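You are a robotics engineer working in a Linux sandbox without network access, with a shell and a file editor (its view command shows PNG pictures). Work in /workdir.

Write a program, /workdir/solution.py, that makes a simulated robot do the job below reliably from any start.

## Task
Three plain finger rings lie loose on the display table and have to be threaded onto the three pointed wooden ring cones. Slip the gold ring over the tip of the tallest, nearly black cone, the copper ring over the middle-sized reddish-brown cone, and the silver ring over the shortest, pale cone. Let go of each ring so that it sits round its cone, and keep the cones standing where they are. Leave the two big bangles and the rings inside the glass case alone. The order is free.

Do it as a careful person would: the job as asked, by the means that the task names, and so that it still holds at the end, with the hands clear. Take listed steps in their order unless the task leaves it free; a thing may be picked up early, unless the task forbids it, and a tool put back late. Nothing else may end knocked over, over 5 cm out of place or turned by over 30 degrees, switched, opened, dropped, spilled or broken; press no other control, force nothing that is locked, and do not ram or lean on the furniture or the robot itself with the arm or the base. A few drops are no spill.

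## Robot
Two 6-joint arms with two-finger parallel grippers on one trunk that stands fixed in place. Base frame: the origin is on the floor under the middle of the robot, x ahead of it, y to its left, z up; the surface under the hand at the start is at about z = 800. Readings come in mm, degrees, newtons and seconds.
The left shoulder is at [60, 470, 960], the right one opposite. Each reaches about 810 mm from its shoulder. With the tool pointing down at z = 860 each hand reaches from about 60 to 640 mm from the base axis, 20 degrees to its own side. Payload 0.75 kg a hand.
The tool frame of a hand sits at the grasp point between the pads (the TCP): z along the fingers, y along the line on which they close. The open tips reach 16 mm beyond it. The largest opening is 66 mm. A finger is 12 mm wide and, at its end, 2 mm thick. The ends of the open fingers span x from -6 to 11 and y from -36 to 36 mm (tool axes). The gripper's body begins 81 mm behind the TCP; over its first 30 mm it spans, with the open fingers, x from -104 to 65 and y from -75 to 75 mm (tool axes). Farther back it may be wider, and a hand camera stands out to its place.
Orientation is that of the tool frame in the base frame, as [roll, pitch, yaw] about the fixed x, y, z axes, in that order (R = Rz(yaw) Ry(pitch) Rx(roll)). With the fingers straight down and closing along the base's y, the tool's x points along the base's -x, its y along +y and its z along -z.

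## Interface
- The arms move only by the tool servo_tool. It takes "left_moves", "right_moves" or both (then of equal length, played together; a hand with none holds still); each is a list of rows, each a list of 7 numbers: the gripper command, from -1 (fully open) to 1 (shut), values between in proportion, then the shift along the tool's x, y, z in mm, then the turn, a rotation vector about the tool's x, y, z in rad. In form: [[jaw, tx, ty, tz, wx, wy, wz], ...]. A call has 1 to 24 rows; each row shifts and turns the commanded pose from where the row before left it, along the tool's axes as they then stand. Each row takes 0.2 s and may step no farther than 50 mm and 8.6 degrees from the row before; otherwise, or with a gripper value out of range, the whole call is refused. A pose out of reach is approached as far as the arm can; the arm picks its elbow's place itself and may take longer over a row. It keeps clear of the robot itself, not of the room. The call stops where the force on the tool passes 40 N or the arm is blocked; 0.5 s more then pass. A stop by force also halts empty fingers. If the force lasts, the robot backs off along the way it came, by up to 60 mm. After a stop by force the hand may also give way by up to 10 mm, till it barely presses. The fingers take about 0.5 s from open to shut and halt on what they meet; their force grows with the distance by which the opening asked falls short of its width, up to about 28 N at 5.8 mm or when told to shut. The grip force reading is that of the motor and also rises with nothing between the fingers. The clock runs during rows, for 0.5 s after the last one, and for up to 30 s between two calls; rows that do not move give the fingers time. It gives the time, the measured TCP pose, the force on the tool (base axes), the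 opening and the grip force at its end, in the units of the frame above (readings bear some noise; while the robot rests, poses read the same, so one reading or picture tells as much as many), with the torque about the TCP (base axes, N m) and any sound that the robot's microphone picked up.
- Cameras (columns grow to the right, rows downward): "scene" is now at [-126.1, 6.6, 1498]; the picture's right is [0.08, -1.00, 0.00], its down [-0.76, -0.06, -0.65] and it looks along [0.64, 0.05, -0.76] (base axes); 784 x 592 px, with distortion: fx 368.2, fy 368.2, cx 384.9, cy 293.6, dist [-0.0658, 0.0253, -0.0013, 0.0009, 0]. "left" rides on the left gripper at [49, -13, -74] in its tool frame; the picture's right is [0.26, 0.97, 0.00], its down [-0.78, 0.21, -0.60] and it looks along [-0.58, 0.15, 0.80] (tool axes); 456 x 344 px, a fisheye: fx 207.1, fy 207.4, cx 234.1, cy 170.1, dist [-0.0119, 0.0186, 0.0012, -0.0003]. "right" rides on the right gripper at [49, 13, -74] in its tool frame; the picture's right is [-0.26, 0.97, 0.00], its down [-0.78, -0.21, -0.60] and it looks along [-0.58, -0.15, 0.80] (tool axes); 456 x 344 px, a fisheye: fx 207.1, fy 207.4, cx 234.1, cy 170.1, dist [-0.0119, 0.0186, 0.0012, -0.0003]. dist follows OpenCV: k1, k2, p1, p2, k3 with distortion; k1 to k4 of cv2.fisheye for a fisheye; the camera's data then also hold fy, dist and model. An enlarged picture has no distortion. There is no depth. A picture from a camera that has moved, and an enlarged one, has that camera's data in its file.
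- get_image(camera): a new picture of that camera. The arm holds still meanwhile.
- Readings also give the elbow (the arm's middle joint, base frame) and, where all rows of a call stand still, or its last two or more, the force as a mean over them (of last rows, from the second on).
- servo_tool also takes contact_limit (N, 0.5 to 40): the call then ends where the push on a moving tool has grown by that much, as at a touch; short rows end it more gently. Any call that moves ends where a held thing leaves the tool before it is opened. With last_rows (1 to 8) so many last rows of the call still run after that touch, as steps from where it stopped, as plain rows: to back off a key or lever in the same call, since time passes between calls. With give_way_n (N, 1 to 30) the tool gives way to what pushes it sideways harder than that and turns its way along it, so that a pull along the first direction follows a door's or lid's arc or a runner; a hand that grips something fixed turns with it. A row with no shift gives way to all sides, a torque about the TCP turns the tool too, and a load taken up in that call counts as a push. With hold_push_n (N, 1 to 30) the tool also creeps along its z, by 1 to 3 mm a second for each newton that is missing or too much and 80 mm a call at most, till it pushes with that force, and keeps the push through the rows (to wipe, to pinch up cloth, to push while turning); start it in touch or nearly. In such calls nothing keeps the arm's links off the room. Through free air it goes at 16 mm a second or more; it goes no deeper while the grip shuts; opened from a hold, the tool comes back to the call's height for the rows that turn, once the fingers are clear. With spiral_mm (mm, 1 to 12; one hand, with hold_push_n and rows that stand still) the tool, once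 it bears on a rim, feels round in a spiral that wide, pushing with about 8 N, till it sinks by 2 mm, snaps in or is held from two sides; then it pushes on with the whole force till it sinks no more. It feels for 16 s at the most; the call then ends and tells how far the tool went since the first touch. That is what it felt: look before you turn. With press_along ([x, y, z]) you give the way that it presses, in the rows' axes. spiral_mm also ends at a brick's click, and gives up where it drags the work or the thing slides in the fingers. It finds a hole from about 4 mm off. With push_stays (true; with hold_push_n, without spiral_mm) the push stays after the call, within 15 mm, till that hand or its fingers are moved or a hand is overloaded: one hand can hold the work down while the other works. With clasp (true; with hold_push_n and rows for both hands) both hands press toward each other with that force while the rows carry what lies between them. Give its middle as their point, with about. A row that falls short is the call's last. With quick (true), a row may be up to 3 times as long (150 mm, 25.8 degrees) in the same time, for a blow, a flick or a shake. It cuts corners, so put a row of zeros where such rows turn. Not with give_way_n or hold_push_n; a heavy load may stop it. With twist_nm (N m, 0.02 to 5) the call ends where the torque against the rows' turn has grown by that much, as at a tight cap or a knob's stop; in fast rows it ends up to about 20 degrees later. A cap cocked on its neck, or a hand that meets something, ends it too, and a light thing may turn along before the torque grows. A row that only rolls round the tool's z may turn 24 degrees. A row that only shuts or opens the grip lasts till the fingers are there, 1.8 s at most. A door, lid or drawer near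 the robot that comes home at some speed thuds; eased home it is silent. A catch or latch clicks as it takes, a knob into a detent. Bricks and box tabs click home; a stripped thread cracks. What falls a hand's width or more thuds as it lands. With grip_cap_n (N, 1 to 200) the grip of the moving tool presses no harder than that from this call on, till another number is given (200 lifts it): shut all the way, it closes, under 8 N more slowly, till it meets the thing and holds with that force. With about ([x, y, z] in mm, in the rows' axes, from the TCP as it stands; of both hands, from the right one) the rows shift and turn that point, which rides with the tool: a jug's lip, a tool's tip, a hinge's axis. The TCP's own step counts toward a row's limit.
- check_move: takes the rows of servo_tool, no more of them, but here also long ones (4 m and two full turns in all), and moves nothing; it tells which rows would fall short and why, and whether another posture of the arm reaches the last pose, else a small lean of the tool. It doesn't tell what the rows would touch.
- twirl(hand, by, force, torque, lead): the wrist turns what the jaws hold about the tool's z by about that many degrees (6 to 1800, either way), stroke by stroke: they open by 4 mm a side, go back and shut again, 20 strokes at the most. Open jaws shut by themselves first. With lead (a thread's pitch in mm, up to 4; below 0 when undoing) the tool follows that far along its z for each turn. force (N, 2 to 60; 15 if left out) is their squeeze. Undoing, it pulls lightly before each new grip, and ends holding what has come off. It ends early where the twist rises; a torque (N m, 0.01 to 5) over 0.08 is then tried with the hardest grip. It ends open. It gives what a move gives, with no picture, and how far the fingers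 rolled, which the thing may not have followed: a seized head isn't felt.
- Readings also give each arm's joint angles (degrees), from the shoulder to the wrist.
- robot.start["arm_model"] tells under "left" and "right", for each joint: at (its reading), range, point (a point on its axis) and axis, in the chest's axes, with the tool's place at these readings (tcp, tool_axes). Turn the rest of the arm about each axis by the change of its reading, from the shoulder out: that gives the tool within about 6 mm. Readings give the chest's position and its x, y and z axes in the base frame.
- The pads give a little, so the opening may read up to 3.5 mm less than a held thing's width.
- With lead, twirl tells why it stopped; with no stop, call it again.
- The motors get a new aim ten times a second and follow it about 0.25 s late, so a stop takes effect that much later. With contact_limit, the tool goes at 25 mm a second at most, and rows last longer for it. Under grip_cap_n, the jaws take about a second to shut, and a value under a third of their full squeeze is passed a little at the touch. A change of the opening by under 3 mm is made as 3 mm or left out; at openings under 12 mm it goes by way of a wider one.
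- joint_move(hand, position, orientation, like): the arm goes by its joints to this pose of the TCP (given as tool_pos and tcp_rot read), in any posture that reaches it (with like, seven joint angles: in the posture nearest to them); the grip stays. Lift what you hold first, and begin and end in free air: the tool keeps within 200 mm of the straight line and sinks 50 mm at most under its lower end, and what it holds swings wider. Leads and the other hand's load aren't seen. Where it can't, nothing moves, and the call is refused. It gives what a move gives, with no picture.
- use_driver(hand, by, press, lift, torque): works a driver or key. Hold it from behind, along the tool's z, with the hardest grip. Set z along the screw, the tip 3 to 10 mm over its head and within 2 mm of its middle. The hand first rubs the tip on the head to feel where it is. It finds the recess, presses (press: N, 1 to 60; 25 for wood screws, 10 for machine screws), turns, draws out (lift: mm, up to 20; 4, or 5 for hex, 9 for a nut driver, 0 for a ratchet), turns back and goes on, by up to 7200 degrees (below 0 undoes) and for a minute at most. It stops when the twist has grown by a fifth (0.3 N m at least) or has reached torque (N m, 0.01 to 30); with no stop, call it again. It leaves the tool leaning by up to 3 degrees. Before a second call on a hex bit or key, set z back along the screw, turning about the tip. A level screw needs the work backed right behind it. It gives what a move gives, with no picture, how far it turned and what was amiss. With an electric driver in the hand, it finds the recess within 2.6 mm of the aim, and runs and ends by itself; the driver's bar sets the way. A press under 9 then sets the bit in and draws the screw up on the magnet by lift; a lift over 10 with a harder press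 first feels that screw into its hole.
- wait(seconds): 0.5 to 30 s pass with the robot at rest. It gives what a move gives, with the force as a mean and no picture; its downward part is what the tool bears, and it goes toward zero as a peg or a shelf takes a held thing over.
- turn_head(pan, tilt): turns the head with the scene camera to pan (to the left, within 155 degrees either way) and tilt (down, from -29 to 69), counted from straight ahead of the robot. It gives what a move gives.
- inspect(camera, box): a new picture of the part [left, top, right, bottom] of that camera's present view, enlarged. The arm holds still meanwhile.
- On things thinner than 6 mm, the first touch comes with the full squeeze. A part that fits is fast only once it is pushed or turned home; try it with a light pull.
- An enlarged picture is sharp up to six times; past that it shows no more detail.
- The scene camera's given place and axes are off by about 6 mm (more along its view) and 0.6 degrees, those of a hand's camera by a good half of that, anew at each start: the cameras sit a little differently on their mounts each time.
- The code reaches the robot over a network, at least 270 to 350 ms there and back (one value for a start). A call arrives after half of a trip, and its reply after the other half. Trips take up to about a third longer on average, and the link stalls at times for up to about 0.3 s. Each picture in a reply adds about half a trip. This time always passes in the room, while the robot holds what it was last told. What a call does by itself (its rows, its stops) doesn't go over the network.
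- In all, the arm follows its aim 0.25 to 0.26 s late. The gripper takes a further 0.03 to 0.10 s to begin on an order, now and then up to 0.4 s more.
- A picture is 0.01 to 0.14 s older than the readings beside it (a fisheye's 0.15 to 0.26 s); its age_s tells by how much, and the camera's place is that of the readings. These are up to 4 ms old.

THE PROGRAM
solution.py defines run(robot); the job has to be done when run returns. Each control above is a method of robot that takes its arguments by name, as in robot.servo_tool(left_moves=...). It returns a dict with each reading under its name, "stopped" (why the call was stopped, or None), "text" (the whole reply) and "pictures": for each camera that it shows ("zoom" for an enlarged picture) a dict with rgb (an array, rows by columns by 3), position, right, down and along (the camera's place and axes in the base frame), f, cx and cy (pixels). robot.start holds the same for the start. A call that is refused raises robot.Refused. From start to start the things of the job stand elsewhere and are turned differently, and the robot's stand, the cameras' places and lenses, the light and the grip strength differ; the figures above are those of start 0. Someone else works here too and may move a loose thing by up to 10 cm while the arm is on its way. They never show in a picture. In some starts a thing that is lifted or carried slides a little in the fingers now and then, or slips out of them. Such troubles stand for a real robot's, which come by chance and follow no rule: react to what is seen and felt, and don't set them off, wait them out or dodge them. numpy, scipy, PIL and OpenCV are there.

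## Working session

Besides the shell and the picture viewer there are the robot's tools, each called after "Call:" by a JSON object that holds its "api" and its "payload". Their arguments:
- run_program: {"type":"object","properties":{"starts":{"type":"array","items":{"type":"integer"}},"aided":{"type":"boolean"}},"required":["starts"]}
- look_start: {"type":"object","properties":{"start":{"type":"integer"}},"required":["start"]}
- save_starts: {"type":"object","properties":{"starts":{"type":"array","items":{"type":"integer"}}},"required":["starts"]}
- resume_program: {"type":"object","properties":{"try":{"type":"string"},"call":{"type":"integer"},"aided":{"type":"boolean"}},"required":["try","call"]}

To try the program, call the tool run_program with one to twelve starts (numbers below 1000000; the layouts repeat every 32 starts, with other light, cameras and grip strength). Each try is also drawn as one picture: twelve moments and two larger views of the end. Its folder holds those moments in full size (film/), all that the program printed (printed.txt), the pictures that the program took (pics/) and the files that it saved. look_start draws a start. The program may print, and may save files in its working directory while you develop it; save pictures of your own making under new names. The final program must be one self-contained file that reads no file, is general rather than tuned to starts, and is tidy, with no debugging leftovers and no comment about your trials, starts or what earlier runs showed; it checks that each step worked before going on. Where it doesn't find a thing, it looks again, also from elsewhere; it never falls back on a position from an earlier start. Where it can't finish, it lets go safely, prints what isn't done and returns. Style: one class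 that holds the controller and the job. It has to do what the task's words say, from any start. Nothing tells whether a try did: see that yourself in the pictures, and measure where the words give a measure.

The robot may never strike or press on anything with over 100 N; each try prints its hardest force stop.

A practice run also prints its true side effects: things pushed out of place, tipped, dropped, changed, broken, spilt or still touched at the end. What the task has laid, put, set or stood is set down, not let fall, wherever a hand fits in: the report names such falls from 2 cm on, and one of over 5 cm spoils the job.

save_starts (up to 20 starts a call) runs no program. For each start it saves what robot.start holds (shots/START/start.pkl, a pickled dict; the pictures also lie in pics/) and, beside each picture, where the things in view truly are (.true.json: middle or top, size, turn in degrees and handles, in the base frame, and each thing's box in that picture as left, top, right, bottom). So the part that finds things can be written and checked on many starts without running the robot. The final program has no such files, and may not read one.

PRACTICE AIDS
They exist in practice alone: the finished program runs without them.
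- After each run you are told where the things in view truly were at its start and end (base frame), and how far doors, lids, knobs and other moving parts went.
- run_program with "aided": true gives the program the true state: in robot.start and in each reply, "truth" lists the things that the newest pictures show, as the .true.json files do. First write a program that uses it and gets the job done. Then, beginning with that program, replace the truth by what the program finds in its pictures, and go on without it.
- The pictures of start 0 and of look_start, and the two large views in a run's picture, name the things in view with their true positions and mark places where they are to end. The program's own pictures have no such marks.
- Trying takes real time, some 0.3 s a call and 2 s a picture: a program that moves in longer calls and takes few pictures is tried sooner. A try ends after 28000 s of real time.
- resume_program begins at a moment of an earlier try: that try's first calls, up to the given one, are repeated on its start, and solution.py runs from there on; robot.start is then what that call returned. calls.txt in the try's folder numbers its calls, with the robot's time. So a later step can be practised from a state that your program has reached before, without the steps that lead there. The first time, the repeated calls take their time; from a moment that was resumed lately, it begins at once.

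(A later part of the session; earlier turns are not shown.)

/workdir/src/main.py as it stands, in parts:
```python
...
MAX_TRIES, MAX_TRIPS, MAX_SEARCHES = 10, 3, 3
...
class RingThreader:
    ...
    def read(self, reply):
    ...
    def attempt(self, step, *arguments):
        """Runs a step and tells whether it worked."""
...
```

```bash
cd /workdir && sed -n 1,450p src/main.py
```

```text
"""Threads three finger rings onto their display cones.

The head camera finds the rings and cones. The hand camera then measures each
one against the fingertips by fitting its known outline to the picture's edges.
Lengths are in mm. A pose is [x, y, z, a, b]: a point on a round thing's axis
(a ring's top, a cone's foot) and the axis direction (a, b, 1).
"""
from types import SimpleNamespace

import cv2
import numpy as np
from scipy.spatial.transform import Rotation

# The things of the job.
TABLE_Z = 800.0
RING_INNER, RING_OUTER, RING_HEIGHT = 8.45, 9.83, 5.0
CONE_FOOT, CONE_TIP, CONE_FACETS = 17.0, 3.0, 14
CONE_HEIGHTS = {"silver": 50.0, "copper": 70.0, "gold": 85.0}
# How each metal tints what it mirrors: log of green/red and of blue/green.
METAL_TINTS = {"gold": (-0.18, -0.75), "copper": (-0.40, -0.53), "silver": (-0.01, -0.04)}

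# The hand, in tool axes.
MAX_OPENING, WORK_OPENING = 66.0, 36.0
FIRM_SQUEEZE, LIGHT_SQUEEZE = 15.0, 4.0
GRIP = np.array([4.3, 0.0, 13.5])
FINGER_CORNERS = np.array([[-9.5, 2.3, -9], [-0.5, -0.15, 16], [9.1, -0.1, 16],
                           [9.1, 2.3, 16], [12.25, 8.45, 1]])
HAND_BOXES = np.array([  # corners of one half of it: the open finger (4), camera, rail, bracket
    [[-5, 18, 6], [12, 28, 16]], [[-9, 18, -6], [14, 37, 6]],
    [[-14, 19, -20], [17, 46, -6]], [[-26, 19, -81], [26, 54, -20]],
    [[36, -32, -111], [70, 32, -62]], [[-40, -75, -200], [40, 75, -81]],
    [[-104, -30, -200], [-40, 30, -81]]], float)

# The arms. A moving joint trails its command by sag + direction * friction.
JOINTS = [0, 1, 3, 4, 5, 6]
FRICTION = np.radians([0.12, 0.85, 0.35, 0.08, 0.25, 0.1])
LAG_DRIFT = np.radians([[0.15, 0.05], [0.45, 0.25], [0.35, 0.25],
                        [0.15, 0.04], [0.2, 0.1], [0.15, 0.05]])
LAG_NOISE = np.radians([0.1, 0.15, 0.2, 0.15, 0.2, 0.15])
WRIST_LENGTH, WRIST_REACH = 200.0, (190.0, 588.0)
TRAVEL_Z = TABLE_Z + 125.0
HANDOVER = np.array([350.0, 0.0, TABLE_Z + RING_HEIGHT])  # in easy reach of both hands
UP = np.array([0.0, 0.0, 1.0])

# How far a thing's distance from a camera may be off before it is measured.
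HEAD_DOUBT, HAND_DOUBT = 35.0, 14.0

# How often a ring is tried in all, how often with one hold on it, and sought in vain.
MAX_TRIES, MAX_TRIPS, MAX_SEARCHES = 10, 3, 3


def unit(v):
    return v / (np.linalg.norm(v, axis=-1, keepdims=True) + 1e-9)


def turn(vector):
    return Rotation.from_rotvec(vector).as_matrix()


def turn_vector(matrix):
    return Rotation.from_matrix(matrix).as_rotvec()


def tool_axes(heading, lean):
    """Fingers down, closing level, their tips leaning out toward the heading (rad)."""
    return turn(UP * heading) @ turn([0, -lean, 0]) @ np.diag([-1.0, 1.0, -1.0])


def at_height(point, z):
    return np.array([point[0], point[1], z])


def upright(point):
    return np.r_[point, 0.0, 0.0]


def axis_of(pose):
    return unit(np.concatenate([pose[..., 3:], np.ones_like(pose[..., :1])], -1))


def grid(radius, step, first=0):
    """Pose changes that fill a disc in two neighbouring entries of the pose."""
    ticks = np.arange(-int(radius / step), int(radius / step) + 1) * step
    disc = np.stack(np.meshgrid(ticks, ticks), -1).reshape(-1, 2)
    disc = disc[np.linalg.norm(disc, axis=1) <= radius + step / 2]
    return np.pad(disc, ((0, 0), (first, 3 - first)))


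def pieces(start, end, count):
    """A line cut into short pieces, each given by its two ends."""
    points = np.linspace(start, end, count + 1)
    return np.stack([points[:-1], points[1:]], 1)


def round_outline(lines, radius, taper=0.0):
    """Returns a function that gives a round thing's outline for many poses at once.

    The ends of the lines are [radius, height, angle, limb]. Angles count from
    the side that faces the camera; limb is a share of the silhouette's angle.
    """
    parts = np.vstack([pieces(*line) for line in lines])
    middles = parts.mean(1, keepdims=True)
    r, h, angle, limb = np.moveaxis(middles + 0.1 * (parts - middles), -1, 0).astype(np.float32)

    def outline(view, poses):
        axis, eye = axis_of(poses), view.origin - poses[:, :3]
        above = (eye * axis).sum(1)
        aside = eye - above[:, None] * axis
        front = unit(aside)
        rim = (radius - taper * above) / (np.linalg.norm(aside, axis=1) + 1e-9)
        swing = angle + limb * np.arccos(np.clip(rim, -1, 0.9)).astype(np.float32)[:, None, None]
        local = np.stack(np.broadcast_arrays(r * np.cos(swing), r * np.sin(swing), h), -1)
        frame = np.stack([front, np.cross(axis, front), axis], 1)
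        return (local.reshape(len(poses), -1, 3) @ frame + poses[:, None, :3]).reshape(local.shape)
    return outline


def ring_outline(detail=12):
    return round_outline(
        [([RING_OUTER, 0, -np.pi, 0], [RING_OUTER, 0, np.pi, 0], 4 * detail),
         ([RING_INNER, 0, -np.pi, 0], [RING_INNER, 0, np.pi, 0], 4 * detail),
         ([RING_OUTER, -RING_HEIGHT, 0, -0.7], [RING_OUTER, -RING_HEIGHT, 0, 0.7], detail)],
        RING_OUTER)


def cone_outline(height, detail=12):
    """The cone as a smooth one, a little inside the corners of its facets."""
    foot, tip = 0.988 * CONE_FOOT, 0.988 * CONE_TIP
    lines = [([foot, 0, 0, -1], [foot, 0, 0, 1], 3 * detail),
             ([tip, height, -np.pi, 0], [tip, height, np.pi, 0], detail)]
    lines += [([foot, 0, 0, side], [tip, height, 0, side], 2 * detail) for side in (-1, 1)]
    return round_outline(lines, foot, (foot - tip) / height)


def rigid_outline(parts):
    def outline(_, poses):
        turns = turn(np.cross(UP, axis_of(poses)))
        return np.einsum("nij,pkj->npki", turns, parts) + poses[:, None, None, :3]
    return outline


def finger_outline(opening):
    corners = FINGER_CORNERS + [0, opening / 2, 0] - GRIP
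    finger = np.vstack([pieces(corners[i], corners[i + 1], 12)[1:-1] for i in (0, 1, 3)])
    return rigid_outline(np.vstack([finger, finger * [1, -1, 1]]))


def behind_ring(view, points, ring):
    """Which of the points the ring's band hides."""
    rays, axis = points - view.origin, axis_of(ring)
    rims = ring[:3] - view.origin - np.outer([0, RING_HEIGHT], axis)
    radii = [np.linalg.norm(rays * (rim @ axis / (rays @ axis))[:, None] - rim, axis=1)
             for rim in rims]
    return (np.min(radii, 0) < RING_OUTER + 0.7) & (np.max(radii, 0) > RING_INNER - 0.7)


def facet_outline(view, pose, height, phase, ring):
    """The exact outline of a faceted cone near this pose, without what the ring hides."""
    angles = (np.arange(CONE_FACETS + 1) + phase) * 2 * np.pi / CONE_FACETS
    spokes = np.c_[np.cos(angles), np.sin(angles), 0 * angles]
    foot, tip = spokes * CONE_FOOT, spokes * CONE_TIP + UP * height
    tilt = turn(np.cross(UP, axis_of(pose)))
    normals = np.cross(foot[1:] - foot[:-1], tip[1:] - foot[1:])
    facing = (normals * ((view.origin - pose[:3]) @ tilt - foot[1:])).sum(1) > 0
    parts = np.vstack(
        [pieces(tip[k], tip[k + 1], 2) for k in range(CONE_FACETS)]
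        + [pieces(foot[k], foot[k + 1], 8) for k in np.flatnonzero(facing)]
        + [pieces(foot[k], tip[k], 36) for k in np.flatnonzero(facing != np.roll(facing, 1))])
    return rigid_outline(parts[~behind_ring(view, parts.mean(1) @ tilt.T + pose[:3], ring)])


def picture_axes(picture):
    return np.array([picture["right"], picture["down"], picture["along"]])


def vivid(colours):
    """Doubles the differences in hue, which shadows leave alone."""
    return 2 * colours - colours.mean(-1, keepdims=True)


def make_view(picture, origin, axes):
    rgb = cv2.GaussianBlur(picture["rgb"].astype(np.float32), (0, 0), 1.0)
    dy, dx = np.gradient(vivid(np.log(rgb + 20)), axis=(0, 1))
    edges = np.dstack([(dx * dx - dy * dy).sum(2), (2 * dx * dy).sum(2),
                       (dx * dx + dy * dy).sum(2)])
    return SimpleNamespace(rgb=rgb, edges=edges, origin=origin, axes=axes, f=picture["f"],
                           centre=np.array([picture["cx"], picture["cy"]]))


def project(view, points):
    local = (points.reshape(-1, 3) - view.origin) @ view.axes.T
    return (view.centre + view.f * local[:, :2] / local[:, 2:]).reshape(*points.shape[:-1], 2)


def pixels_per_mm(view, point):
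    return view.f / ((point[:3] - view.origin) @ view.axes[2])


def sample(image, pixels):
    return cv2.remap(image, pixels.astype(np.float32), None, cv2.INTER_LINEAR,
                     borderMode=cv2.BORDER_REPLICATE)


def trace(view, outline, poses):
    """The outline's points and normals in the picture, for each pose."""
    ends = project(view, outline(view, np.atleast_2d(poses)))
    first, second = ends[:, :, 0], ends[:, :, 1]
    return (first + second) / 2, unit(second - first)[..., ::-1] * [1, -1]


def agreement(view, outline, poses, blur):
    """For each pose, how well the edges within about blur mm run along the outline."""
    sigma = max(0.5, blur * pixels_per_mm(view, poses.mean(0)))
    edges = cv2.GaussianBlur(view.edges, (0, 0), sigma)
    field = edges[..., :2] / (edges[..., 2:] + 6e-4 / (1 + sigma))
    field[[0, -1]] = field[:, [0, -1]] = 0
    scores = []
    for batch in np.array_split(poses, len(poses) // 1000 + 1):
        points, normals = trace(view, outline, batch)
        found, nx, ny = sample(field, points), normals[..., 0], normals[..., 1]
        scores.append((found[..., 0] * (nx * nx - ny * ny) + found[..., 1] * 2 * nx * ny).mean(1))
    return np.concatenate(scores)


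def varied(view, pose, changes, depth=0.0):
    """The changed poses, each also up to depth nearer to the camera and farther from it."""
    sight = pose[:3] - view.origin
    steps = int(np.ceil(depth / (0.025 * np.linalg.norm(sight))))
    return np.vstack([pose + changes + upright(shift * unit(sight))
                      for shift in np.linspace(-depth, depth, 2 * steps + 1)])


def likely_poses(view, outline, poses, blur, count, apart, least=-1.0):
    """Up to count of the poses, the best fitting first, no two of them closer than apart."""
    scores, found = agreement(view, outline, poses, blur), []
    while len(found) < count and scores.max() > least:
        found.append(poses[np.argmax(scores)])
        scores[np.linalg.norm((poses - found[-1]) * [1, 1, 1, 70, 70], axis=1) < apart] = -1
    return found


def search(view, outline, pose, changes, blur, depth=0.0):
    return likely_poses(view, outline, varied(view, pose, changes, depth), blur, 1, 0)[0]


def nearest_edges(view, points, normals, reach):
    """The strongest edge near each point along its normal, and how clear it is (0 to 1)."""
    offsets = np.arange(-reach - 1, reach + 1.01, 0.5)
    colours = sample(view.rgb, points[:, None] + offsets[:, None] * normals[:, None]) + 20
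    colours = vivid(colours / colours.mean(1, keepdims=True))
    slope = np.linalg.norm(colours[:, 2:] - colours[:, :-2], axis=2)
    peaks = (slope[:, 1:-1] > slope[:, :-2]) & (slope[:, 1:-1] >= slope[:, 2:])
    contrast = peaks * slope[:, 1:-1] / colours[:, 2:-2].mean(2)
    best = np.argmax(contrast * np.exp(-(offsets[2:-2] / reach) ** 2), axis=1)
    rows = np.arange(len(best))
    before, top, after = (slope[rows, best + k] for k in range(3))
    shift = 0.25 * (before - after) / np.minimum(before - 2 * top + after, -1e-6)
    offset = offsets[best + 2] + np.clip(shift, -0.25, 0.25)
    return points + offset[:, None] * normals, np.clip(contrast[rows, best] / 0.03 - 0.5, 0, 1)


def fit(view, outline, guess, spread, slack=0.5):
    """Fits the outline to the edges; returns its pose and the share that lies on edges."""
    pose, spread, scale = guess, np.array(spread) + 1e-6, pixels_per_mm(view, guess)
    for reach in np.maximum(2.0, scale * np.array([1.0, 0.8, 0.6, 0.4, 0.3])):
        points, normals = trace(view, outline, np.vstack([pose, pose + np.eye(5) * 1e-3]))
        edges, clarity = nearest_edges(view, points[0], normals[0], reach)
        misses = ((points - edges) * normals[0]).sum(2)
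        miss, slopes = misses[0], (misses[1:] - misses[0]).T * spread / 1e-3
        step = np.zeros(5)
        for limit in reach * np.array([1, 0.5, 0.3, 0.3]):
            weighted = slopes.T * clarity / (1 + ((miss + slopes @ step) / limit) ** 2) ** 2
            step = -np.linalg.solve(weighted @ slopes + np.eye(5),
                                    weighted @ miss + (pose - guess) / spread)
        pose = pose + step * spread
    return pose, np.mean(clarity * (np.abs(miss + slopes @ step) < slack * reach))


def best_fit(fits):
    return max(fits, key=lambda result: result[1])


def fit_ring(view, guess, radius, depth, tilt=0.0):
    """Fits from several first guesses, as the two edges of the thin rim are easily mixed up."""
    outline = ring_outline()
    near = varied(view, search(view, ring_outline(4), guess, grid(radius, 1.2), 0.6),
                  grid(2.1, 0.3), depth)
    return best_fit(fit(view, outline, pose, [3, 3, depth, tilt, tilt])
                    for pose in likely_poses(view, outline, near, 0.1, 6, 2.5))


def fit_cone(view, guess, height, radius, depth, tilt=0.0):
    """Fits from many first guesses, as facets and shadows look much like the cone's outline."""
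    rough, outline = cone_outline(height, 5), cone_outline(height)
    coarse, fine = ((grid(span, step)[:, None] + grid(tilt, 1.3 * step / height, 3)).reshape(-1, 5)
                    for span, step in ((radius, 1.8), (3, 1.0)))
    near = varied(view, upright(search(view, rough, guess, coarse, 0.8)[:3]), fine, depth)
    spread = [3, 3, depth, 0.02, 0.02]
    return best_fit(fit(view, outline, fit(view, outline, pose, spread)[0], spread)
                    for pose in likely_poses(view, rough, near, 0.4, 20, 4))


def fit_facets(view, pose, height, ring):
    """Refines a cone's pose, above all its distance, by finding how its facets are turned."""
    return best_fit(fit(view, facet_outline(view, pose, height, phase, ring), pose,
                        [3, 3, 3, 0.02, 0.02], 0.15) for phase in np.arange(0, 1, 0.1))[0]


def seen_at_height(view, pose, z):
    """Where the line of sight through the pose meets the height z."""
    sight = pose[:3] - view.origin
    return view.origin + sight * (z - view.origin[2]) / sight[2]


def ring_tint(view, pose):
    """The colour of a ring's outer wall against that of the table which it mirrors."""
    tones = []
    for radius, z in ((RING_OUTER, -RING_HEIGHT / 2), (RING_OUTER + 3, -RING_HEIGHT)):
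        band = round_outline([([radius, z, -0.8, 0], [radius, z, 0.8, 0], 30)], RING_OUTER)
        tones.append(np.diff(np.log(sample(view.rgb, trace(view, band, pose)[0])[0] + 4)))
    return np.median(tones[0] - tones[1], axis=0)


def ring_metal(view, pose):
    """The metal whose tint is nearest to the ring's, and how far from it the ring's is."""
    tint = ring_tint(view, pose)
    misses = {metal: np.linalg.norm((tint - value) * [1.4, 0.7])
              for metal, value in METAL_TINTS.items()}
    return min(misses.items(), key=lambda item: item[1])


def lies_on_wood(view, pose):
    circle = round_outline([([16, -RING_HEIGHT, -np.pi, 0], [16, -RING_HEIGHT, np.pi, 0], 40)], 16)
    red, _, blue = sample(view.rgb, trace(view, circle, pose)[0])[0].T + 4
    return np.median(np.log(red / blue)) > 0.4


def clutter_round(view, ring):
    """Places near a ring where the picture shows something other than the bare table."""
    offsets = grid(50, 3)[:, :3]
    points = at_height(ring, TABLE_Z) + offsets[np.linalg.norm(offsets, axis=1) > 18]
    tones = np.log(sample(view.rgb, project(view, points)[None])[0] + 10)
    tones -= np.median(tones, axis=0)
    return points[(np.ptp(tones, axis=1) > 0.3) | (tones.mean(1) < -0.9)]


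def clearance(grip, axes, balls):
    """The least gap between the hand and some balls, given as rows of x, y, z, radius."""
    balls = np.reshape(balls, (-1, 4))
    local = ((balls[:, :3] - grip) @ axes + GRIP)[:, None]
    local[..., 1] = np.abs(local[..., 1])
    outside = np.maximum(HAND_BOXES[:, 0] - local, local - HAND_BOXES[:, 1])
    gaps = np.linalg.norm(np.maximum(outside, 0), axis=2) + np.minimum(outside.max(2), 0)
    return np.min(gaps - balls[:, 3:], initial=100.0)


class RingThreader:
    """The arm controller and the job. A step that fails raises RuntimeError."""

    def __init__(self, robot):
        self.robot = robot
        self.head = robot.start["pictures"]["scene"]
        self.arms = [self.describe_arm(name) for name in ("left", "right")]
        self.rings, self.cones, self.done, self.overview = {}, {}, set(), None
        self.load, self.empty_places, self.tries = None, [], dict.fromkeys(CONE_HEIGHTS, 0)
        self.read(robot.start)
        for arm in self.arms:
            self.reset_command(arm)
            arm.eye = (arm.lens["position"] - arm.grip) @ arm.axes
            arm.eye_axes = picture_axes(arm.lens) @ arm.axes

    # Kinematics.

    def describe_arm(self, name):
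        start = self.robot.start
        model, chest = start["arm_model"][name], np.array(start["chest position"])
        return SimpleNamespace(
            name=name, lens=start["pictures"][name], shoulder=model["point"][1] + chest,
            joint_points=(model["point"] + chest)[JOINTS],
            joint_axes=unit(np.array(model["axis"])[JOINTS]),
            model_angles=np.radians(model["at"])[JOINTS], model_tcp=model["tcp"] + chest,
            model_axes=turn(turn_vector(np.transpose(model["tool_axes"]))),
            lag=np.c_[np.zeros(6), FRICTION], opening=MAX_OPENING, tilt=np.zeros(3),
            squeeze=FIRM_SQUEEZE, offset=np.zeros(3), calibrated=False, parked=False)

    @staticmethod
    def forward(arm, angles):
        """The TCP, the tool's axes and the Jacobian at these joint angles."""
        rotation, shift, axes, points = np.eye(3), np.zeros(3), [], []
        for axis, point, angle in zip(arm.joint_axes, arm.joint_points, angles - arm.model_angles):
            axes.append(rotation @ axis)
            points.append(rotation @ point + shift)
            step = turn(axis * angle)
            rotation, shift = rotation @ step, shift + rotation @ (point - step @ point)
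        tcp = rotation @ arm.model_tcp + shift
        return tcp, rotation @ arm.model_axes, np.hstack([np.cross(axes, tcp - points), axes]).T

    def inverse(self, arm, grip, axes, angles):
        """The joint angles near the given ones that bring the fingertips to this pose."""
        for _ in range(30):
            tcp, now, jacobian = self.forward(arm, angles)
            error = np.r_[grip - axes @ GRIP - tcp, turn_vector(axes @ now.T)]
            if np.abs(error).max() < 1e-5:
                return angles
            step = np.linalg.solve(jacobian, error)
            angles = angles + step / max(1.0, np.abs(step).max() / 0.2)
        raise RuntimeError(f"the {arm.name} arm cannot reach {np.round(grip)}")

    def fine_step(self, arm, shift, least=0.0):
        """Joint steps for a small shift that leave the shoulder, which sticks the most, at rest."""
        jacobian, free, step = self.forward(arm, arm.angles)[2], [0, 2, 4], np.zeros(6)
        levers = (jacobian[:3] + np.cross(jacobian[3:].T, arm.axes @ GRIP).T)[:, free]
        turns = np.linalg.solve(levers, shift)
        step[free] = turns * (np.abs(turns) * np.linalg.norm(levers, axis=0) > least)
        return step

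    @staticmethod
    def heading_to(arm, point):
        return np.arctan2(point[1] - arm.shoulder[1], point[0] - arm.shoulder[0])

    def tilt_error(self, arm, grip):
        """Turns the hand's axes as read into its true ones. It swings round with the arm."""
        return turn(turn(UP * self.heading_to(arm, grip)) @ arm.tilt)

    # Moving.

    def read(self, reply):
        for arm in self.arms:
            axes = Rotation.from_euler("xyz", np.radians(reply[arm.name + "_tcp_rot"])).as_matrix()
            angles = np.radians(reply[arm.name + "_joint angles"])[JOINTS]
            arm.grip = reply[arm.name + "_tool_pos"] + axes @ GRIP
            arm.axes = self.tilt_error(arm, arm.grip) @ axes
            arm.width = reply[arm.name + "_width"]
            # The pose is read more finely than the joints, unless the elbow is nearly straight.
            arm.angles = self.inverse(arm, arm.grip, axes, angles) if angles[2] > 0.5 else angles

    def reset_command(self, arm):
        """Takes the command to be where the arm stands; the next move shows the true sag."""
        arm.command = arm.angles
        arm.lag_doubt = np.array([np.diag(drift ** 2) for drift in LAG_DRIFT * [3, 1]])

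    def play(self, arm, commands):
        """Sends joint commands as rows of tool steps."""
        poses = [self.forward(arm, angles) for angles in [arm.command, *commands]]
        jaw = 1 - 2 * arm.opening / MAX_OPENING
        rows = [np.r_[jaw, (tcp - start) @ before, turn_vector(before.T @ axes)].tolist()
                for (start, before, _), (tcp, axes, _) in zip(poses, poses[1:])]
        arm.parked = False
        for first in range(0, len(rows), 24):
            moves = {arm.name + "_moves": rows[first:first + 24]}
```

```bash
cd /workdir && sed -n 451,950p src/main.py
```

```text
            reply = self.robot.servo_tool(**moves, grip_cap_n=arm.squeeze)
            self.read(reply)
            arm.command = commands[first:first + 24][-1]
            if reply["stopped"]:
                self.reset_command(arm)
                raise RuntimeError(f"the {arm.name} arm was stopped: {reply['stopped']}")

    def follow(self, arm, path, learn=True):
        """Moves along a joint path, with each joint's command leading it by its lag."""
        start, anchor, way, commands = arm.angles, arm.angles, np.zeros(6), []
        for before, angles in zip([start, *path], path):
            moved = np.abs(angles - anchor) > 7e-4
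            new_way = np.where(moved, np.sign(angles - anchor), way)
            lead = arm.lag[:, 0] + new_way * arm.lag[:, 1]
            if not commands or np.any(new_way[1:3] != way[1:3]):
                commands.append(before + lead)
            commands.append(angles + lead)
            anchor, way = np.where(moved, angles, anchor), new_way
        self.play(arm, commands + commands[-1:] * 2)
        if learn:
            self.learn_lag(arm, way, np.abs(arm.angles - start)[1:3].max())

    def learn_lag(self, arm, way, travel):
        """One Kalman step per joint on its sag and friction, which drift with the posture."""
        for j, seen in enumerate(arm.command - arm.angles):
            doubt = arm.lag_doubt[j] + np.diag(LAG_DRIFT[j] ** 2) * min(travel + 0.02, 1)
            row = np.array([1, way[j]]) * abs(way[j])
            gain = doubt @ row / (row @ doubt @ row + LAG_NOISE[j] ** 2)
            arm.lag[j] += gain * (seen - row @ arm.lag[j])
            arm.lag_doubt[j] = doubt - np.outer(gain, row @ doubt)

    def glide(self, arm, goal, axes, pace=28.0, learn=True):
        """Takes the fingertips straight to the goal, easing in and out; pace is mm a row."""
        swing = turn_vector(axes @ arm.axes.T)
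        rows = max(np.linalg.norm(goal - arm.grip) / pace, np.linalg.norm(swing) / 0.11)
        path = [arm.angles]
        for t in np.linspace(0, 1, int(1.5 * rows) + 3)[1:]:
            share = t * t * (3 - 2 * t)
            grip = arm.grip + share * (goal - arm.grip)
            as_read = self.tilt_error(arm, grip).T @ turn(swing * share) @ arm.axes
            path.append(self.inverse(arm, grip, as_read, path[-1]))
        self.follow(arm, path[1:], learn)

    def nudge(self, arm, goal, learn=True):
        step = self.fine_step(arm, goal - arm.grip, 0.5)
        self.follow(arm, [arm.angles + step / 2, arm.angles + step], learn)

    def hop(self, arm, goal):
        """Lifts a little, shifts over the goal and comes straight down on it."""
        lift, end = self.fine_step(arm, UP * 7), arm.angles + self.fine_step(arm, goal - arm.grip)
        # The waist always takes a run-up from the same side, which makes its lag repeat.
        aside = end + lift + [0.009, 0, 0, 0, 0, 0]
        path = [arm.angles + lift / 2, arm.angles + lift, aside, aside, end + lift]
        self.follow(arm, path + [end + lift * share for share in np.linspace(1, 0, 5)])

    def reach(self, arm, goal, axes, pace, tolerance):
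        self.glide(arm, goal, axes, pace)
        for _ in range(4):
            miss = np.linalg.norm(goal - arm.grip)
            if miss < tolerance:
                break
            if miss > 5:
                self.glide(arm, goal, axes, 4)
            else:
                self.nudge(arm, goal)

    def set_opening(self, arm, opening):
        arm.opening = opening
        self.play(arm, [arm.command] * 5)

    def rise(self, arm):
        if arm.grip[2] < TRAVEL_Z - 8:
            self.reach(arm, at_height(arm.grip, TRAVEL_Z), arm.axes, 10, 6)

    def travel(self, arm, goal, axes):
        """Goes to the goal above the cones, never winding the wrist up the long way."""
        self.rise(arm)
        if np.linalg.norm(turn_vector(axes @ arm.axes.T)) > 1.7:
            midway, lean = (arm.grip + goal) / 2, np.arcsin(np.linalg.norm(axes[:2, 2]))
            self.glide(arm, midway, tool_axes(self.heading_to(arm, midway), lean))
        self.glide(arm, goal, axes)

    def park(self):
        """Takes both hands to the sides, out of the head camera's and each other's way."""
        for arm in self.arms:
            if not arm.parked:
                self.travel(arm, arm.shoulder + [240, 0, 70], tool_axes(0, 0))
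                arm.parked = True

    # Looking.

    def zoom(self, camera, lens, origin, axes, points, radius):
        """An enlarged view of what lies within the radius of one or more points."""
        local = (np.atleast_2d(points) - origin) @ axes.T
        matrix = np.array([[lens["f"], 0, lens["cx"]],
                           [0, lens.get("fy", lens["f"]), lens["cy"]], [0, 0, 1]])
        model = cv2.fisheye if lens.get("model") == "fisheye" else cv2
        pixels = model.projectPoints(local[:, None], np.zeros(3), np.zeros(3), matrix,
                                     np.array(lens.get("dist", np.zeros(4)), float))[0][:, 0]
        margins = lens["f"] * radius / np.linalg.norm(local, axis=1, keepdims=True)
        low, high = (pixels - margins).min(0), (pixels + margins).max(0)
        size = np.array(lens["rgb"].shape[1::-1])
        half = min((high - low).max() / size[0], 1) * size / 2
        middle = np.clip((low + high) / 2, half, size - half)
        box = np.rint(np.r_[middle - half, middle + half]).astype(int).tolist()
        picture = self.robot.inspect(camera=camera, box=box)["pictures"]["zoom"]
        return make_view(picture, origin, axes)

    def head_view(self, point, radius):
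        return self.zoom("scene", self.head, self.head["position"], picture_axes(self.head),
                         point, radius)

    def hand_view(self, arm, point, radius):
        return self.zoom(arm.name, arm.lens, arm.grip + arm.axes @ arm.eye,
                         arm.eye_axes @ arm.axes.T, point, radius)

    def calibrate_camera(self, arm):
        """Measures where the hand camera truly sits by looking at the fingertips."""
        view = self.zoom(arm.name, arm.lens, arm.eye, arm.eye_axes, np.zeros(3), arm.width / 2 + 28)
        outline = finger_outline(arm.width)
        pose = search(view, outline, np.zeros(5), grid(10, 0.5), 0.3, 16)
        pose, support = fit(view, outline, pose, [5, 5, 5, 0, 0])
        if support > 0.7:
            arm.eye, arm.calibrated = arm.eye - pose[:3], True

    def level_by(self, arm, pose):
        """Learns the hand's tilt error from a thing on the table; returns where that is."""
        correction = np.cross(axis_of(pose), UP)
        arm.tilt = arm.tilt + correction @ turn(UP * self.heading_to(arm, arm.grip))
        arm.axes = turn(correction) @ arm.axes
        return arm.grip + turn(correction) @ (pose[:3] - arm.grip)

    def spot_cones(self, view, places, depth, tilt=0.0):
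        """Notes the cones that the view shows at these places; their heights tell them apart."""
        typical = cone_outline(np.mean(list(CONE_HEIGHTS.values())), 3)
        for place in likely_poses(view, typical, places, 1.0, 5, 18, 0.35):
            fits = {metal: fit_cone(view, place, height, 10, depth, tilt)
                    for metal, height in CONE_HEIGHTS.items()}
            metal, (pose, score) = max(fits.items(), key=lambda item: item[1][1])
            known = self.cones.get(metal)
            if score > (known.score if known else 0.72):
                place = seen_at_height(view, pose, TABLE_Z)
                self.cones[metal] = SimpleNamespace(
                    place=place, tip=place + UP * CONE_HEIGHTS[metal], score=score)

    def spot_rings(self, view, places, depth):
        """Notes the loose rings that the view shows at these places."""
        tips = [self.cones[metal].tip for metal in self.done]
        places = places + upright(UP * RING_HEIGHT)
        for guess in likely_poses(view, ring_outline(3), places, 1.0, 6, 18, 0.35):
            pose, support = fit_ring(view, guess, 2, depth)
            if any(np.linalg.norm(seen_at_height(view, pose, tip[2]) - tip) < 15 for tip in tips):
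                continue
            metal, miss = ring_metal(view, pose)
            place = seen_at_height(view, pose, TABLE_Z + RING_HEIGHT)
            visits = sum(np.linalg.norm(place - empty) < 12 for empty in self.empty_places)
            known, score = self.rings.get(metal), support - miss - 0.1 * visits
            if score > (known.score if known else 0.54) and lies_on_wood(view, pose):
                self.rings[metal] = SimpleNamespace(place=place, score=score,
                                                    clutter=clutter_round(view, place))

    def wears_ring(self, metal):
        foot, height = self.cones[metal].place, CONE_HEIGHTS[metal]
        view = self.head_view(foot + UP * height / 2, 90)
        tip = fit_cone(view, upright(foot), height, 25, HEAD_DOUBT)[0][:3] + UP * height
        ring, support = fit_ring(view, upright(tip + UP * RING_HEIGHT), 3, 15)
        aside = np.linalg.norm((seen_at_height(view, ring, tip[2] + RING_HEIGHT) - tip)[:2])
        return support > 0.65 and aside < RING_INNER - CONE_TIP and ring[2] > tip[2] - 20

    def next_metal(self):
        """The ring to work on: the one in the fingers, else the loose one tried least."""
        metals = [self.load.metal] if self.load else [
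            metal for metal in CONE_HEIGHTS if metal in self.rings and metal in self.cones]
        return min((metal for metal in metals
                    if metal not in self.done and self.tries[metal] < MAX_TRIES),
                   key=self.tries.get, default=None)

    def finished(self):
        return len(self.done) == len(CONE_HEIGHTS)

    def sees_enough(self):
        return self.finished() or len(self.cones) == len(CONE_HEIGHTS) and self.next_metal()

    def survey(self):
        """Finds everything anew, with the head camera and, if need be, with those on the hands."""
        self.park()
        if self.load and self.load.arm.width < 3:
            self.load = None
        self.rings, self.cones = {}, {}
        middles = [np.array([390, y, TABLE_Z]) for y in (-440, -220, 0, 220, 440)]
        sights = [(self.head_view(middle, 220), upright(middle) + grid(215, 2))
                  for middle in middles]
        self.overview = sights[len(sights) // 2][0]
        for view, places in sights:
            self.spot_cones(view, places, HEAD_DOUBT)
        self.done = set(filter(self.wears_ring, self.cones))
        for view, places in sights:
            self.spot_rings(view, places, HEAD_DOUBT)
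        if not (self.load or self.sees_enough()):
            for arm in self.arms:
                self.sweep(arm)
            self.done = set(filter(self.wears_ring, self.cones))

    def sweep(self, arm):
        """Looks over this arm's half of the table with its hand camera for what is missing."""
        arm.opening = MAX_OPENING
        for x, y in ((330, 400), (330, 220), (330, 50), (440, 130), (470, 330)):
            if self.sees_enough():
                break
            middle = np.array([x, np.sign(arm.shoulder[1]) * y, TABLE_Z])
            self.travel(arm, middle + UP * 170, tool_axes(self.heading_to(arm, middle), 0.2))
            view, places = self.hand_view(arm, middle, 130), upright(middle) + grid(150, 2)
            self.spot_cones(view, places, HAND_DOUBT, 0.1)
            self.spot_rings(view, places, HAND_DOUBT)
        self.park()

    # Planning.

    def best_posture(self, arm, grip, lean, cones, clutter=()):
        """The cost and axes of the heading that is in reach and keeps clearest of things."""
        radii = np.r_[np.linspace(CONE_FOOT, CONE_TIP, 12)[:-1], RING_OUTER]
        balls = [[*(self.cones[metal].place + UP * z), radius] for metal in cones
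                 for z, radius in zip(np.linspace(0, CONE_HEIGHTS[metal] - 3, 12), radii)]
        low_things = [[*(point + UP * 12), 2.0] for point in clutter]
        options = [(np.inf, None)]
        for twist in np.radians(np.arange(-120, 121, 10)):
            axes = tool_axes(self.heading_to(arm, grip) + twist, lean)
            wrist = grip - axes @ (GRIP + UP * WRIST_LENGTH) - arm.shoulder
            spans = np.linalg.norm([wrist, wrist + UP * (TRAVEL_Z - grip[2])], axis=1)
            gap = clearance(grip, axes, balls)
            if WRIST_REACH[0] < spans.min() and spans.max() < WRIST_REACH[1] and gap > 2:
                cost = (abs(twist) + 2 * lean + 0.02 * max(0, 25 - gap) ** 2
                        + 0.2 * max(0, 8 - clearance(grip, axes, low_things))
                        + 3 * np.exp((spans.max() - WRIST_REACH[1]) / 8))
                options.append((cost, axes))
        return min(options, key=lambda option: option[0])

    def posture_at_cone(self, arm, metal, lean):
        """A strong lean costs extra here: the hand camera then sees the tip too flatly."""
        cost, axes = self.best_posture(arm, self.cones[metal].tip, lean, set(self.cones) - {metal})
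        return cost + 10 * max(0, lean - 0.35), axes

    def plan(self, metal):
        """Picks an arm, and one lean for both ends of the trip so that the ring stays level.

        It also tells whether the ring had better be laid down on the way and taken anew.
        """
        ring, options = self.rings[metal], []
        holds = [(arm, lean) for arm in self.arms for lean in np.radians(np.arange(0, 41, 5))]
        direct = [self.posture_at_cone(arm, metal, lean)[0] for arm, lean in holds]
        relayed = min(direct) + 2 + self.tries[metal]
        for (arm, lean), onward in zip(holds, direct):
            cost, axes = self.best_posture(arm, ring.place - UP * RING_HEIGHT / 2, lean,
                                           self.cones, ring.clutter)
            options.append((cost + min(onward, relayed), arm, lean, axes, relayed < onward))
        cost, *choice = min(options, key=lambda option: option[0])
        if np.isinf(cost):
            raise RuntimeError("neither hand gets at the ring or at its cone")
        return choice

    # The job.

    def sight_ring(self, arm, place, radius):
        """The pose of the ring that lies near this place, by the hand camera, and the view."""
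        near = arm.grip[2] - place[2] < 40
        view = self.hand_view(arm, place, radius + 18)
        pose, support = fit_ring(view, upright(place), radius, min(radius, HAND_DOUBT), 0.1 * near)
        if support < 0.55:
            raise RuntimeError("the ring is not where it was seen")
        return pose, view

    def pick(self, metal):
        """Comes down on the ring in stages, measuring it anew at each, and lifts it."""
        arm, lean, axes, relay = self.plan(metal)
        seen = self.rings[metal].place
        place = seen + arm.offset
        arm.opening, arm.squeeze = WORK_OPENING, FIRM_SQUEEZE
        self.travel(arm, at_height(place, TRAVEL_Z), axes)
        self.empty_places.append(seen)
        for radius, height in ((40, 60), (16, 22)):
            if not arm.calibrated:
                self.calibrate_camera(arm)
            place = self.sight_ring(arm, place, radius)[0][:3]
            self.reach(arm, place + UP * height, axes, 10, 4)
        pose, view = self.sight_ring(arm, place, 10)
        if ring_metal(view, pose)[0] != metal or not arm.calibrated:
            raise RuntimeError("the hand camera does not confirm the ring between the fingers")
        self.empty_places.pop()
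        place = self.level_by(arm, pose)
        arm.offset = place - seen
        self.straddle(arm, place, lean, axes)
        self.set_opening(arm, 0)
        if abs(arm.width - 2 * RING_OUTER) > 3:
            self.set_opening(arm, WORK_OPENING)
            raise RuntimeError("the fingers missed the ring")
        self.load = SimpleNamespace(
            arm=arm, metal=metal, source=seen, lean=lean, trips_left=0 if relay else MAX_TRIPS,
            top=UP @ arm.axes * RING_HEIGHT / 2, axis=UP @ arm.axes)
        self.rise(arm)

    def straddle(self, arm, place, lean, axes):
        """Sets the open fingertips lightly on the table, one on either side of the ring."""
        across, along = axes[:, 1], np.cross(UP, axes[:, 1])
        # A leaning fingertip reaches the table with one corner, so the ring goes nearer to that.
        shift = along * 4 * min(lean / 0.5, 1) + at_height(axes @ UP * RING_HEIGHT / 2, 0)
        drop = -(axes @ (FINGER_CORNERS[2] - GRIP))[2]
        to_stance = UP * (drop - RING_HEIGHT) - shift
        for _ in range(5):
            self.reach(arm, place + to_stance + UP * 10, axes, 4, 1.5)
            place = self.sight_ring(arm, place, 5)[0][:3]
            self.glide(arm, place + to_stance - UP, axes, 2, learn=False)
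            for pushes in range(4):
                place = self.sight_ring(arm, place, 5)[0][:3]
                miss = arm.grip - place - to_stance
                if abs(miss @ along) > 2 or abs(miss @ across) > 4:
                    break
                if miss[2] < 1.2 + 0.6 * pushes:
                    return
                self.nudge(arm, arm.grip - UP * (miss[2] + 1), learn=False)
        raise RuntimeError("the fingertips did not come down beside the ring")

    def sight_load(self, view):
        """The pose of the ring in the fingers, sought more widely if it has slid."""
        load, arm = self.load, self.load.arm
        top, axis = arm.grip + arm.axes @ load.top, arm.axes @ load.axis
        pose, support = fit_ring(view, np.r_[top, axis[:2] / axis[2]], 2, 3, 0.05)
        if support < 0.8:
            along = np.cross(UP, arm.axes[:, 1])[:2]
            fits = [fit_ring(view, np.r_[top, along * slope], 8, 8, 0.1)
                    for slope in np.tan(np.radians(np.arange(-36, 37, 9)))]
            pose, support = best_fit([(pose, support), *fits])
        if support < 0.55:
            raise RuntimeError("the ring does not sit properly in the fingers")
        load.top, load.axis = (pose[:3] - arm.grip) @ arm.axes, axis_of(pose) @ arm.axes
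        load.lean = np.arctan2(-load.axis[0], -load.axis[2])
        return pose

    def sight_cone(self, arm, foot, height, radius):
        """The cone's pose, and where the held ring's underside is, counted from the cone's tip."""
        view = self.hand_view(arm, [foot, arm.grip], radius + 17)
        ring = self.sight_load(view)
        cone, support = fit_cone(view, upright(foot), height, radius, min(radius, 10), 0.045)
        if support < 0.58:
            raise RuntimeError("the cone is not where it was seen")
        cone = fit_facets(view, cone, height, ring)
        offset = ring[:3] - axis_of(ring) * RING_HEIGHT - cone[:3] - axis_of(cone) * height
        # A ring that seems lower than the cone lets it sink is nearer to the camera than it seems.
        sight = ring[:3] - view.origin
        return cone, offset + sight * np.clip(-0.3 - offset[2], 0, 1.5) / sight[2]

    def threading_axes(self):
        """The hand's axes that hold the ring level over its cone, however it has slid."""
        load = self.load
        axes = self.posture_at_cone(load.arm, load.metal, load.lean)[1]
        if axes is None:
            load.trips_left = 0
            raise RuntimeError("the hand does not get at the cone with this hold")
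        return turn(np.cross(axes @ load.axis, UP)) @ axes

    def thread(self):
        """Centres the held ring over its cone, lowers it until the cone bears it and lets go."""
        load, arm = self.load, self.load.arm
        height, foot = CONE_HEIGHTS[load.metal], self.cones[load.metal].place + arm.offset
        load.trips_left -= 1
        self.sight_load(self.hand_view(arm, arm.grip, 26))
        self.travel(arm, at_height(foot, TRAVEL_Z), self.threading_axes())
        radius, drift = 30, np.zeros(3)
        for _ in range(16):
            held_at = load.top[2]
            cone, offset = self.sight_cone(arm, foot, height, radius)
            aside, gap = np.linalg.norm(offset[:2]), offset[2]
            borne = gap < (1.0 if load.top[2] < held_at - 0.6 else 0.4)
            slope = np.linalg.norm(arm.axes @ load.axis - axis_of(cone))
            if borne and aside < 1.2 and slope < 0.06 and np.linalg.norm(cone[3:]) < 0.017:
                self.let_go()
                return
            if gap > 2:
                foot = self.level_by(arm, cone)
            if aside > 6 or gap > 16 or slope >= 0.06:
                if gap < 6:
                    self.nudge(arm, arm.grip + UP * 8)
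                axes, radius = self.threading_axes(), 10
                top = foot + UP * (height + RING_HEIGHT + max(10, gap / 3))
                self.reach(arm, top - axes @ load.top, axes, 6, 3)
            else:
                # In a light grip the ring slides up the fingers before it can tilt the cone.
                arm.squeeze, radius = LIGHT_SQUEEZE, 5
                goal = arm.grip - offset + UP * (3.5 if gap > 6 or aside > 2.2 else -1.5)
                self.hop(arm, goal - drift)
                drift += 0.3 * at_height(arm.grip - goal, 0)
        raise RuntimeError("the ring does not come to rest over the tip")

    def free_spot(self):
        """A bare spot for the held ring, if need be its old place, and the hand's axes there."""
        load = self.load
        spots = [HANDOVER + shift for shift in sorted(grid(120, 15)[:, :3], key=np.linalg.norm)]
        bare = [spot for spot in spots if not len(clutter_round(self.overview, spot))
                and all(np.linalg.norm(spot - thing.place) > 70
                        for thing in (*self.cones.values(), *self.rings.values()))]
        for spot in [*bare, load.source]:
            axes = self.best_posture(load.arm, spot, np.clip(load.lean, 0, 0.7), self.cones)[1]
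            if axes is not None:
                return spot, axes
        raise RuntimeError("there is no free spot for the ring")

    def put_down(self):
        """Lowers the held ring until the table stops the hand, and lets go."""
        load, arm = self.load, self.load.arm
        spot, axes = self.free_spot()
        goal = spot + arm.offset - axes @ load.top
        self.travel(arm, at_height(goal, TRAVEL_Z), axes)
        self.reach(arm, goal + UP * 14, axes, 10, 3)
        heights = [np.inf, np.inf, arm.grip[2]]
        while heights[-3] - heights[-1] > 2.5 and heights[-1] > goal[2] - 20:
            self.nudge(arm, arm.grip - UP * 3.5, learn=False)
            heights.append(arm.grip[2])
        self.let_go()

    def let_go(self):
        arm, self.load = self.load.arm, None
        self.set_opening(arm, WORK_OPENING)
        self.rise(arm)

    def advance(self, metal):
        """Takes this ring as far toward its cone as it can go in one trip."""
        self.tries[metal] += 1
        if not self.load:
            self.pick(metal)
        if self.load.trips_left and metal in self.cones:
            self.thread()
        else:
            self.put_down()

    def attempt(self, step, *arguments):
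        """Runs a step and tells whether it worked."""
        try:
            step(*arguments)
            return True
        except (RuntimeError, ValueError, self.robot.Refused) as trouble:
            print(f"Trouble: {trouble}.")
            return False

    def run(self):
        self.robot.turn_head(pan=0, tilt=55)
        self.head = self.robot.get_image(camera="scene")["pictures"]["scene"]
        fruitless = 0
        while fruitless < MAX_SEARCHES and not self.finished():
            if self.attempt(self.survey) and self.next_metal():
                self.attempt(self.advance, self.next_metal())
            else:
                fruitless += 1
        if self.load:
            self.attempt(self.put_down)
        self.attempt(self.park)
        for metal in CONE_HEIGHTS:
            print(f"Done: the {metal} ring is on its cone." if metal in self.done
                  else f"Not done: the {metal} ring is not on its cone.")


def run(robot):
    RingThreader(robot).run()
```

```bash
cd /workdir && python - <<'EOF'
p='src/main.py'
s=open(p).read()
old="""        if self.load:
            self.attempt(self.put_down)
        self.attempt(self.park)
"""
new="""        for _ in range(MAX_TRIPS):
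            if self.load:
                self.attempt(self.put_down)
        self.attempt(self.park)
"""
assert s.count(old)==1
open(p,'w').write(s.replace(old,new))
EOF
cp src/main.py solution.py && cp src/main.py src/main_v3.py && python -c "import ast;ast.parse(open('solution.py').read())" && wc solution.py && grep -n "open(\|pickle\|imwrite\|print(" solution.py; python -m pyflakes solution.py 2>&1 | head
```

```text
  912  5452 44949 solution.py
890:            print(f"Trouble: {trouble}.")
907:            print(f"Done: the {metal} ring is on its cone." if metal in self.done
python3.13: No module named pyflakes
```

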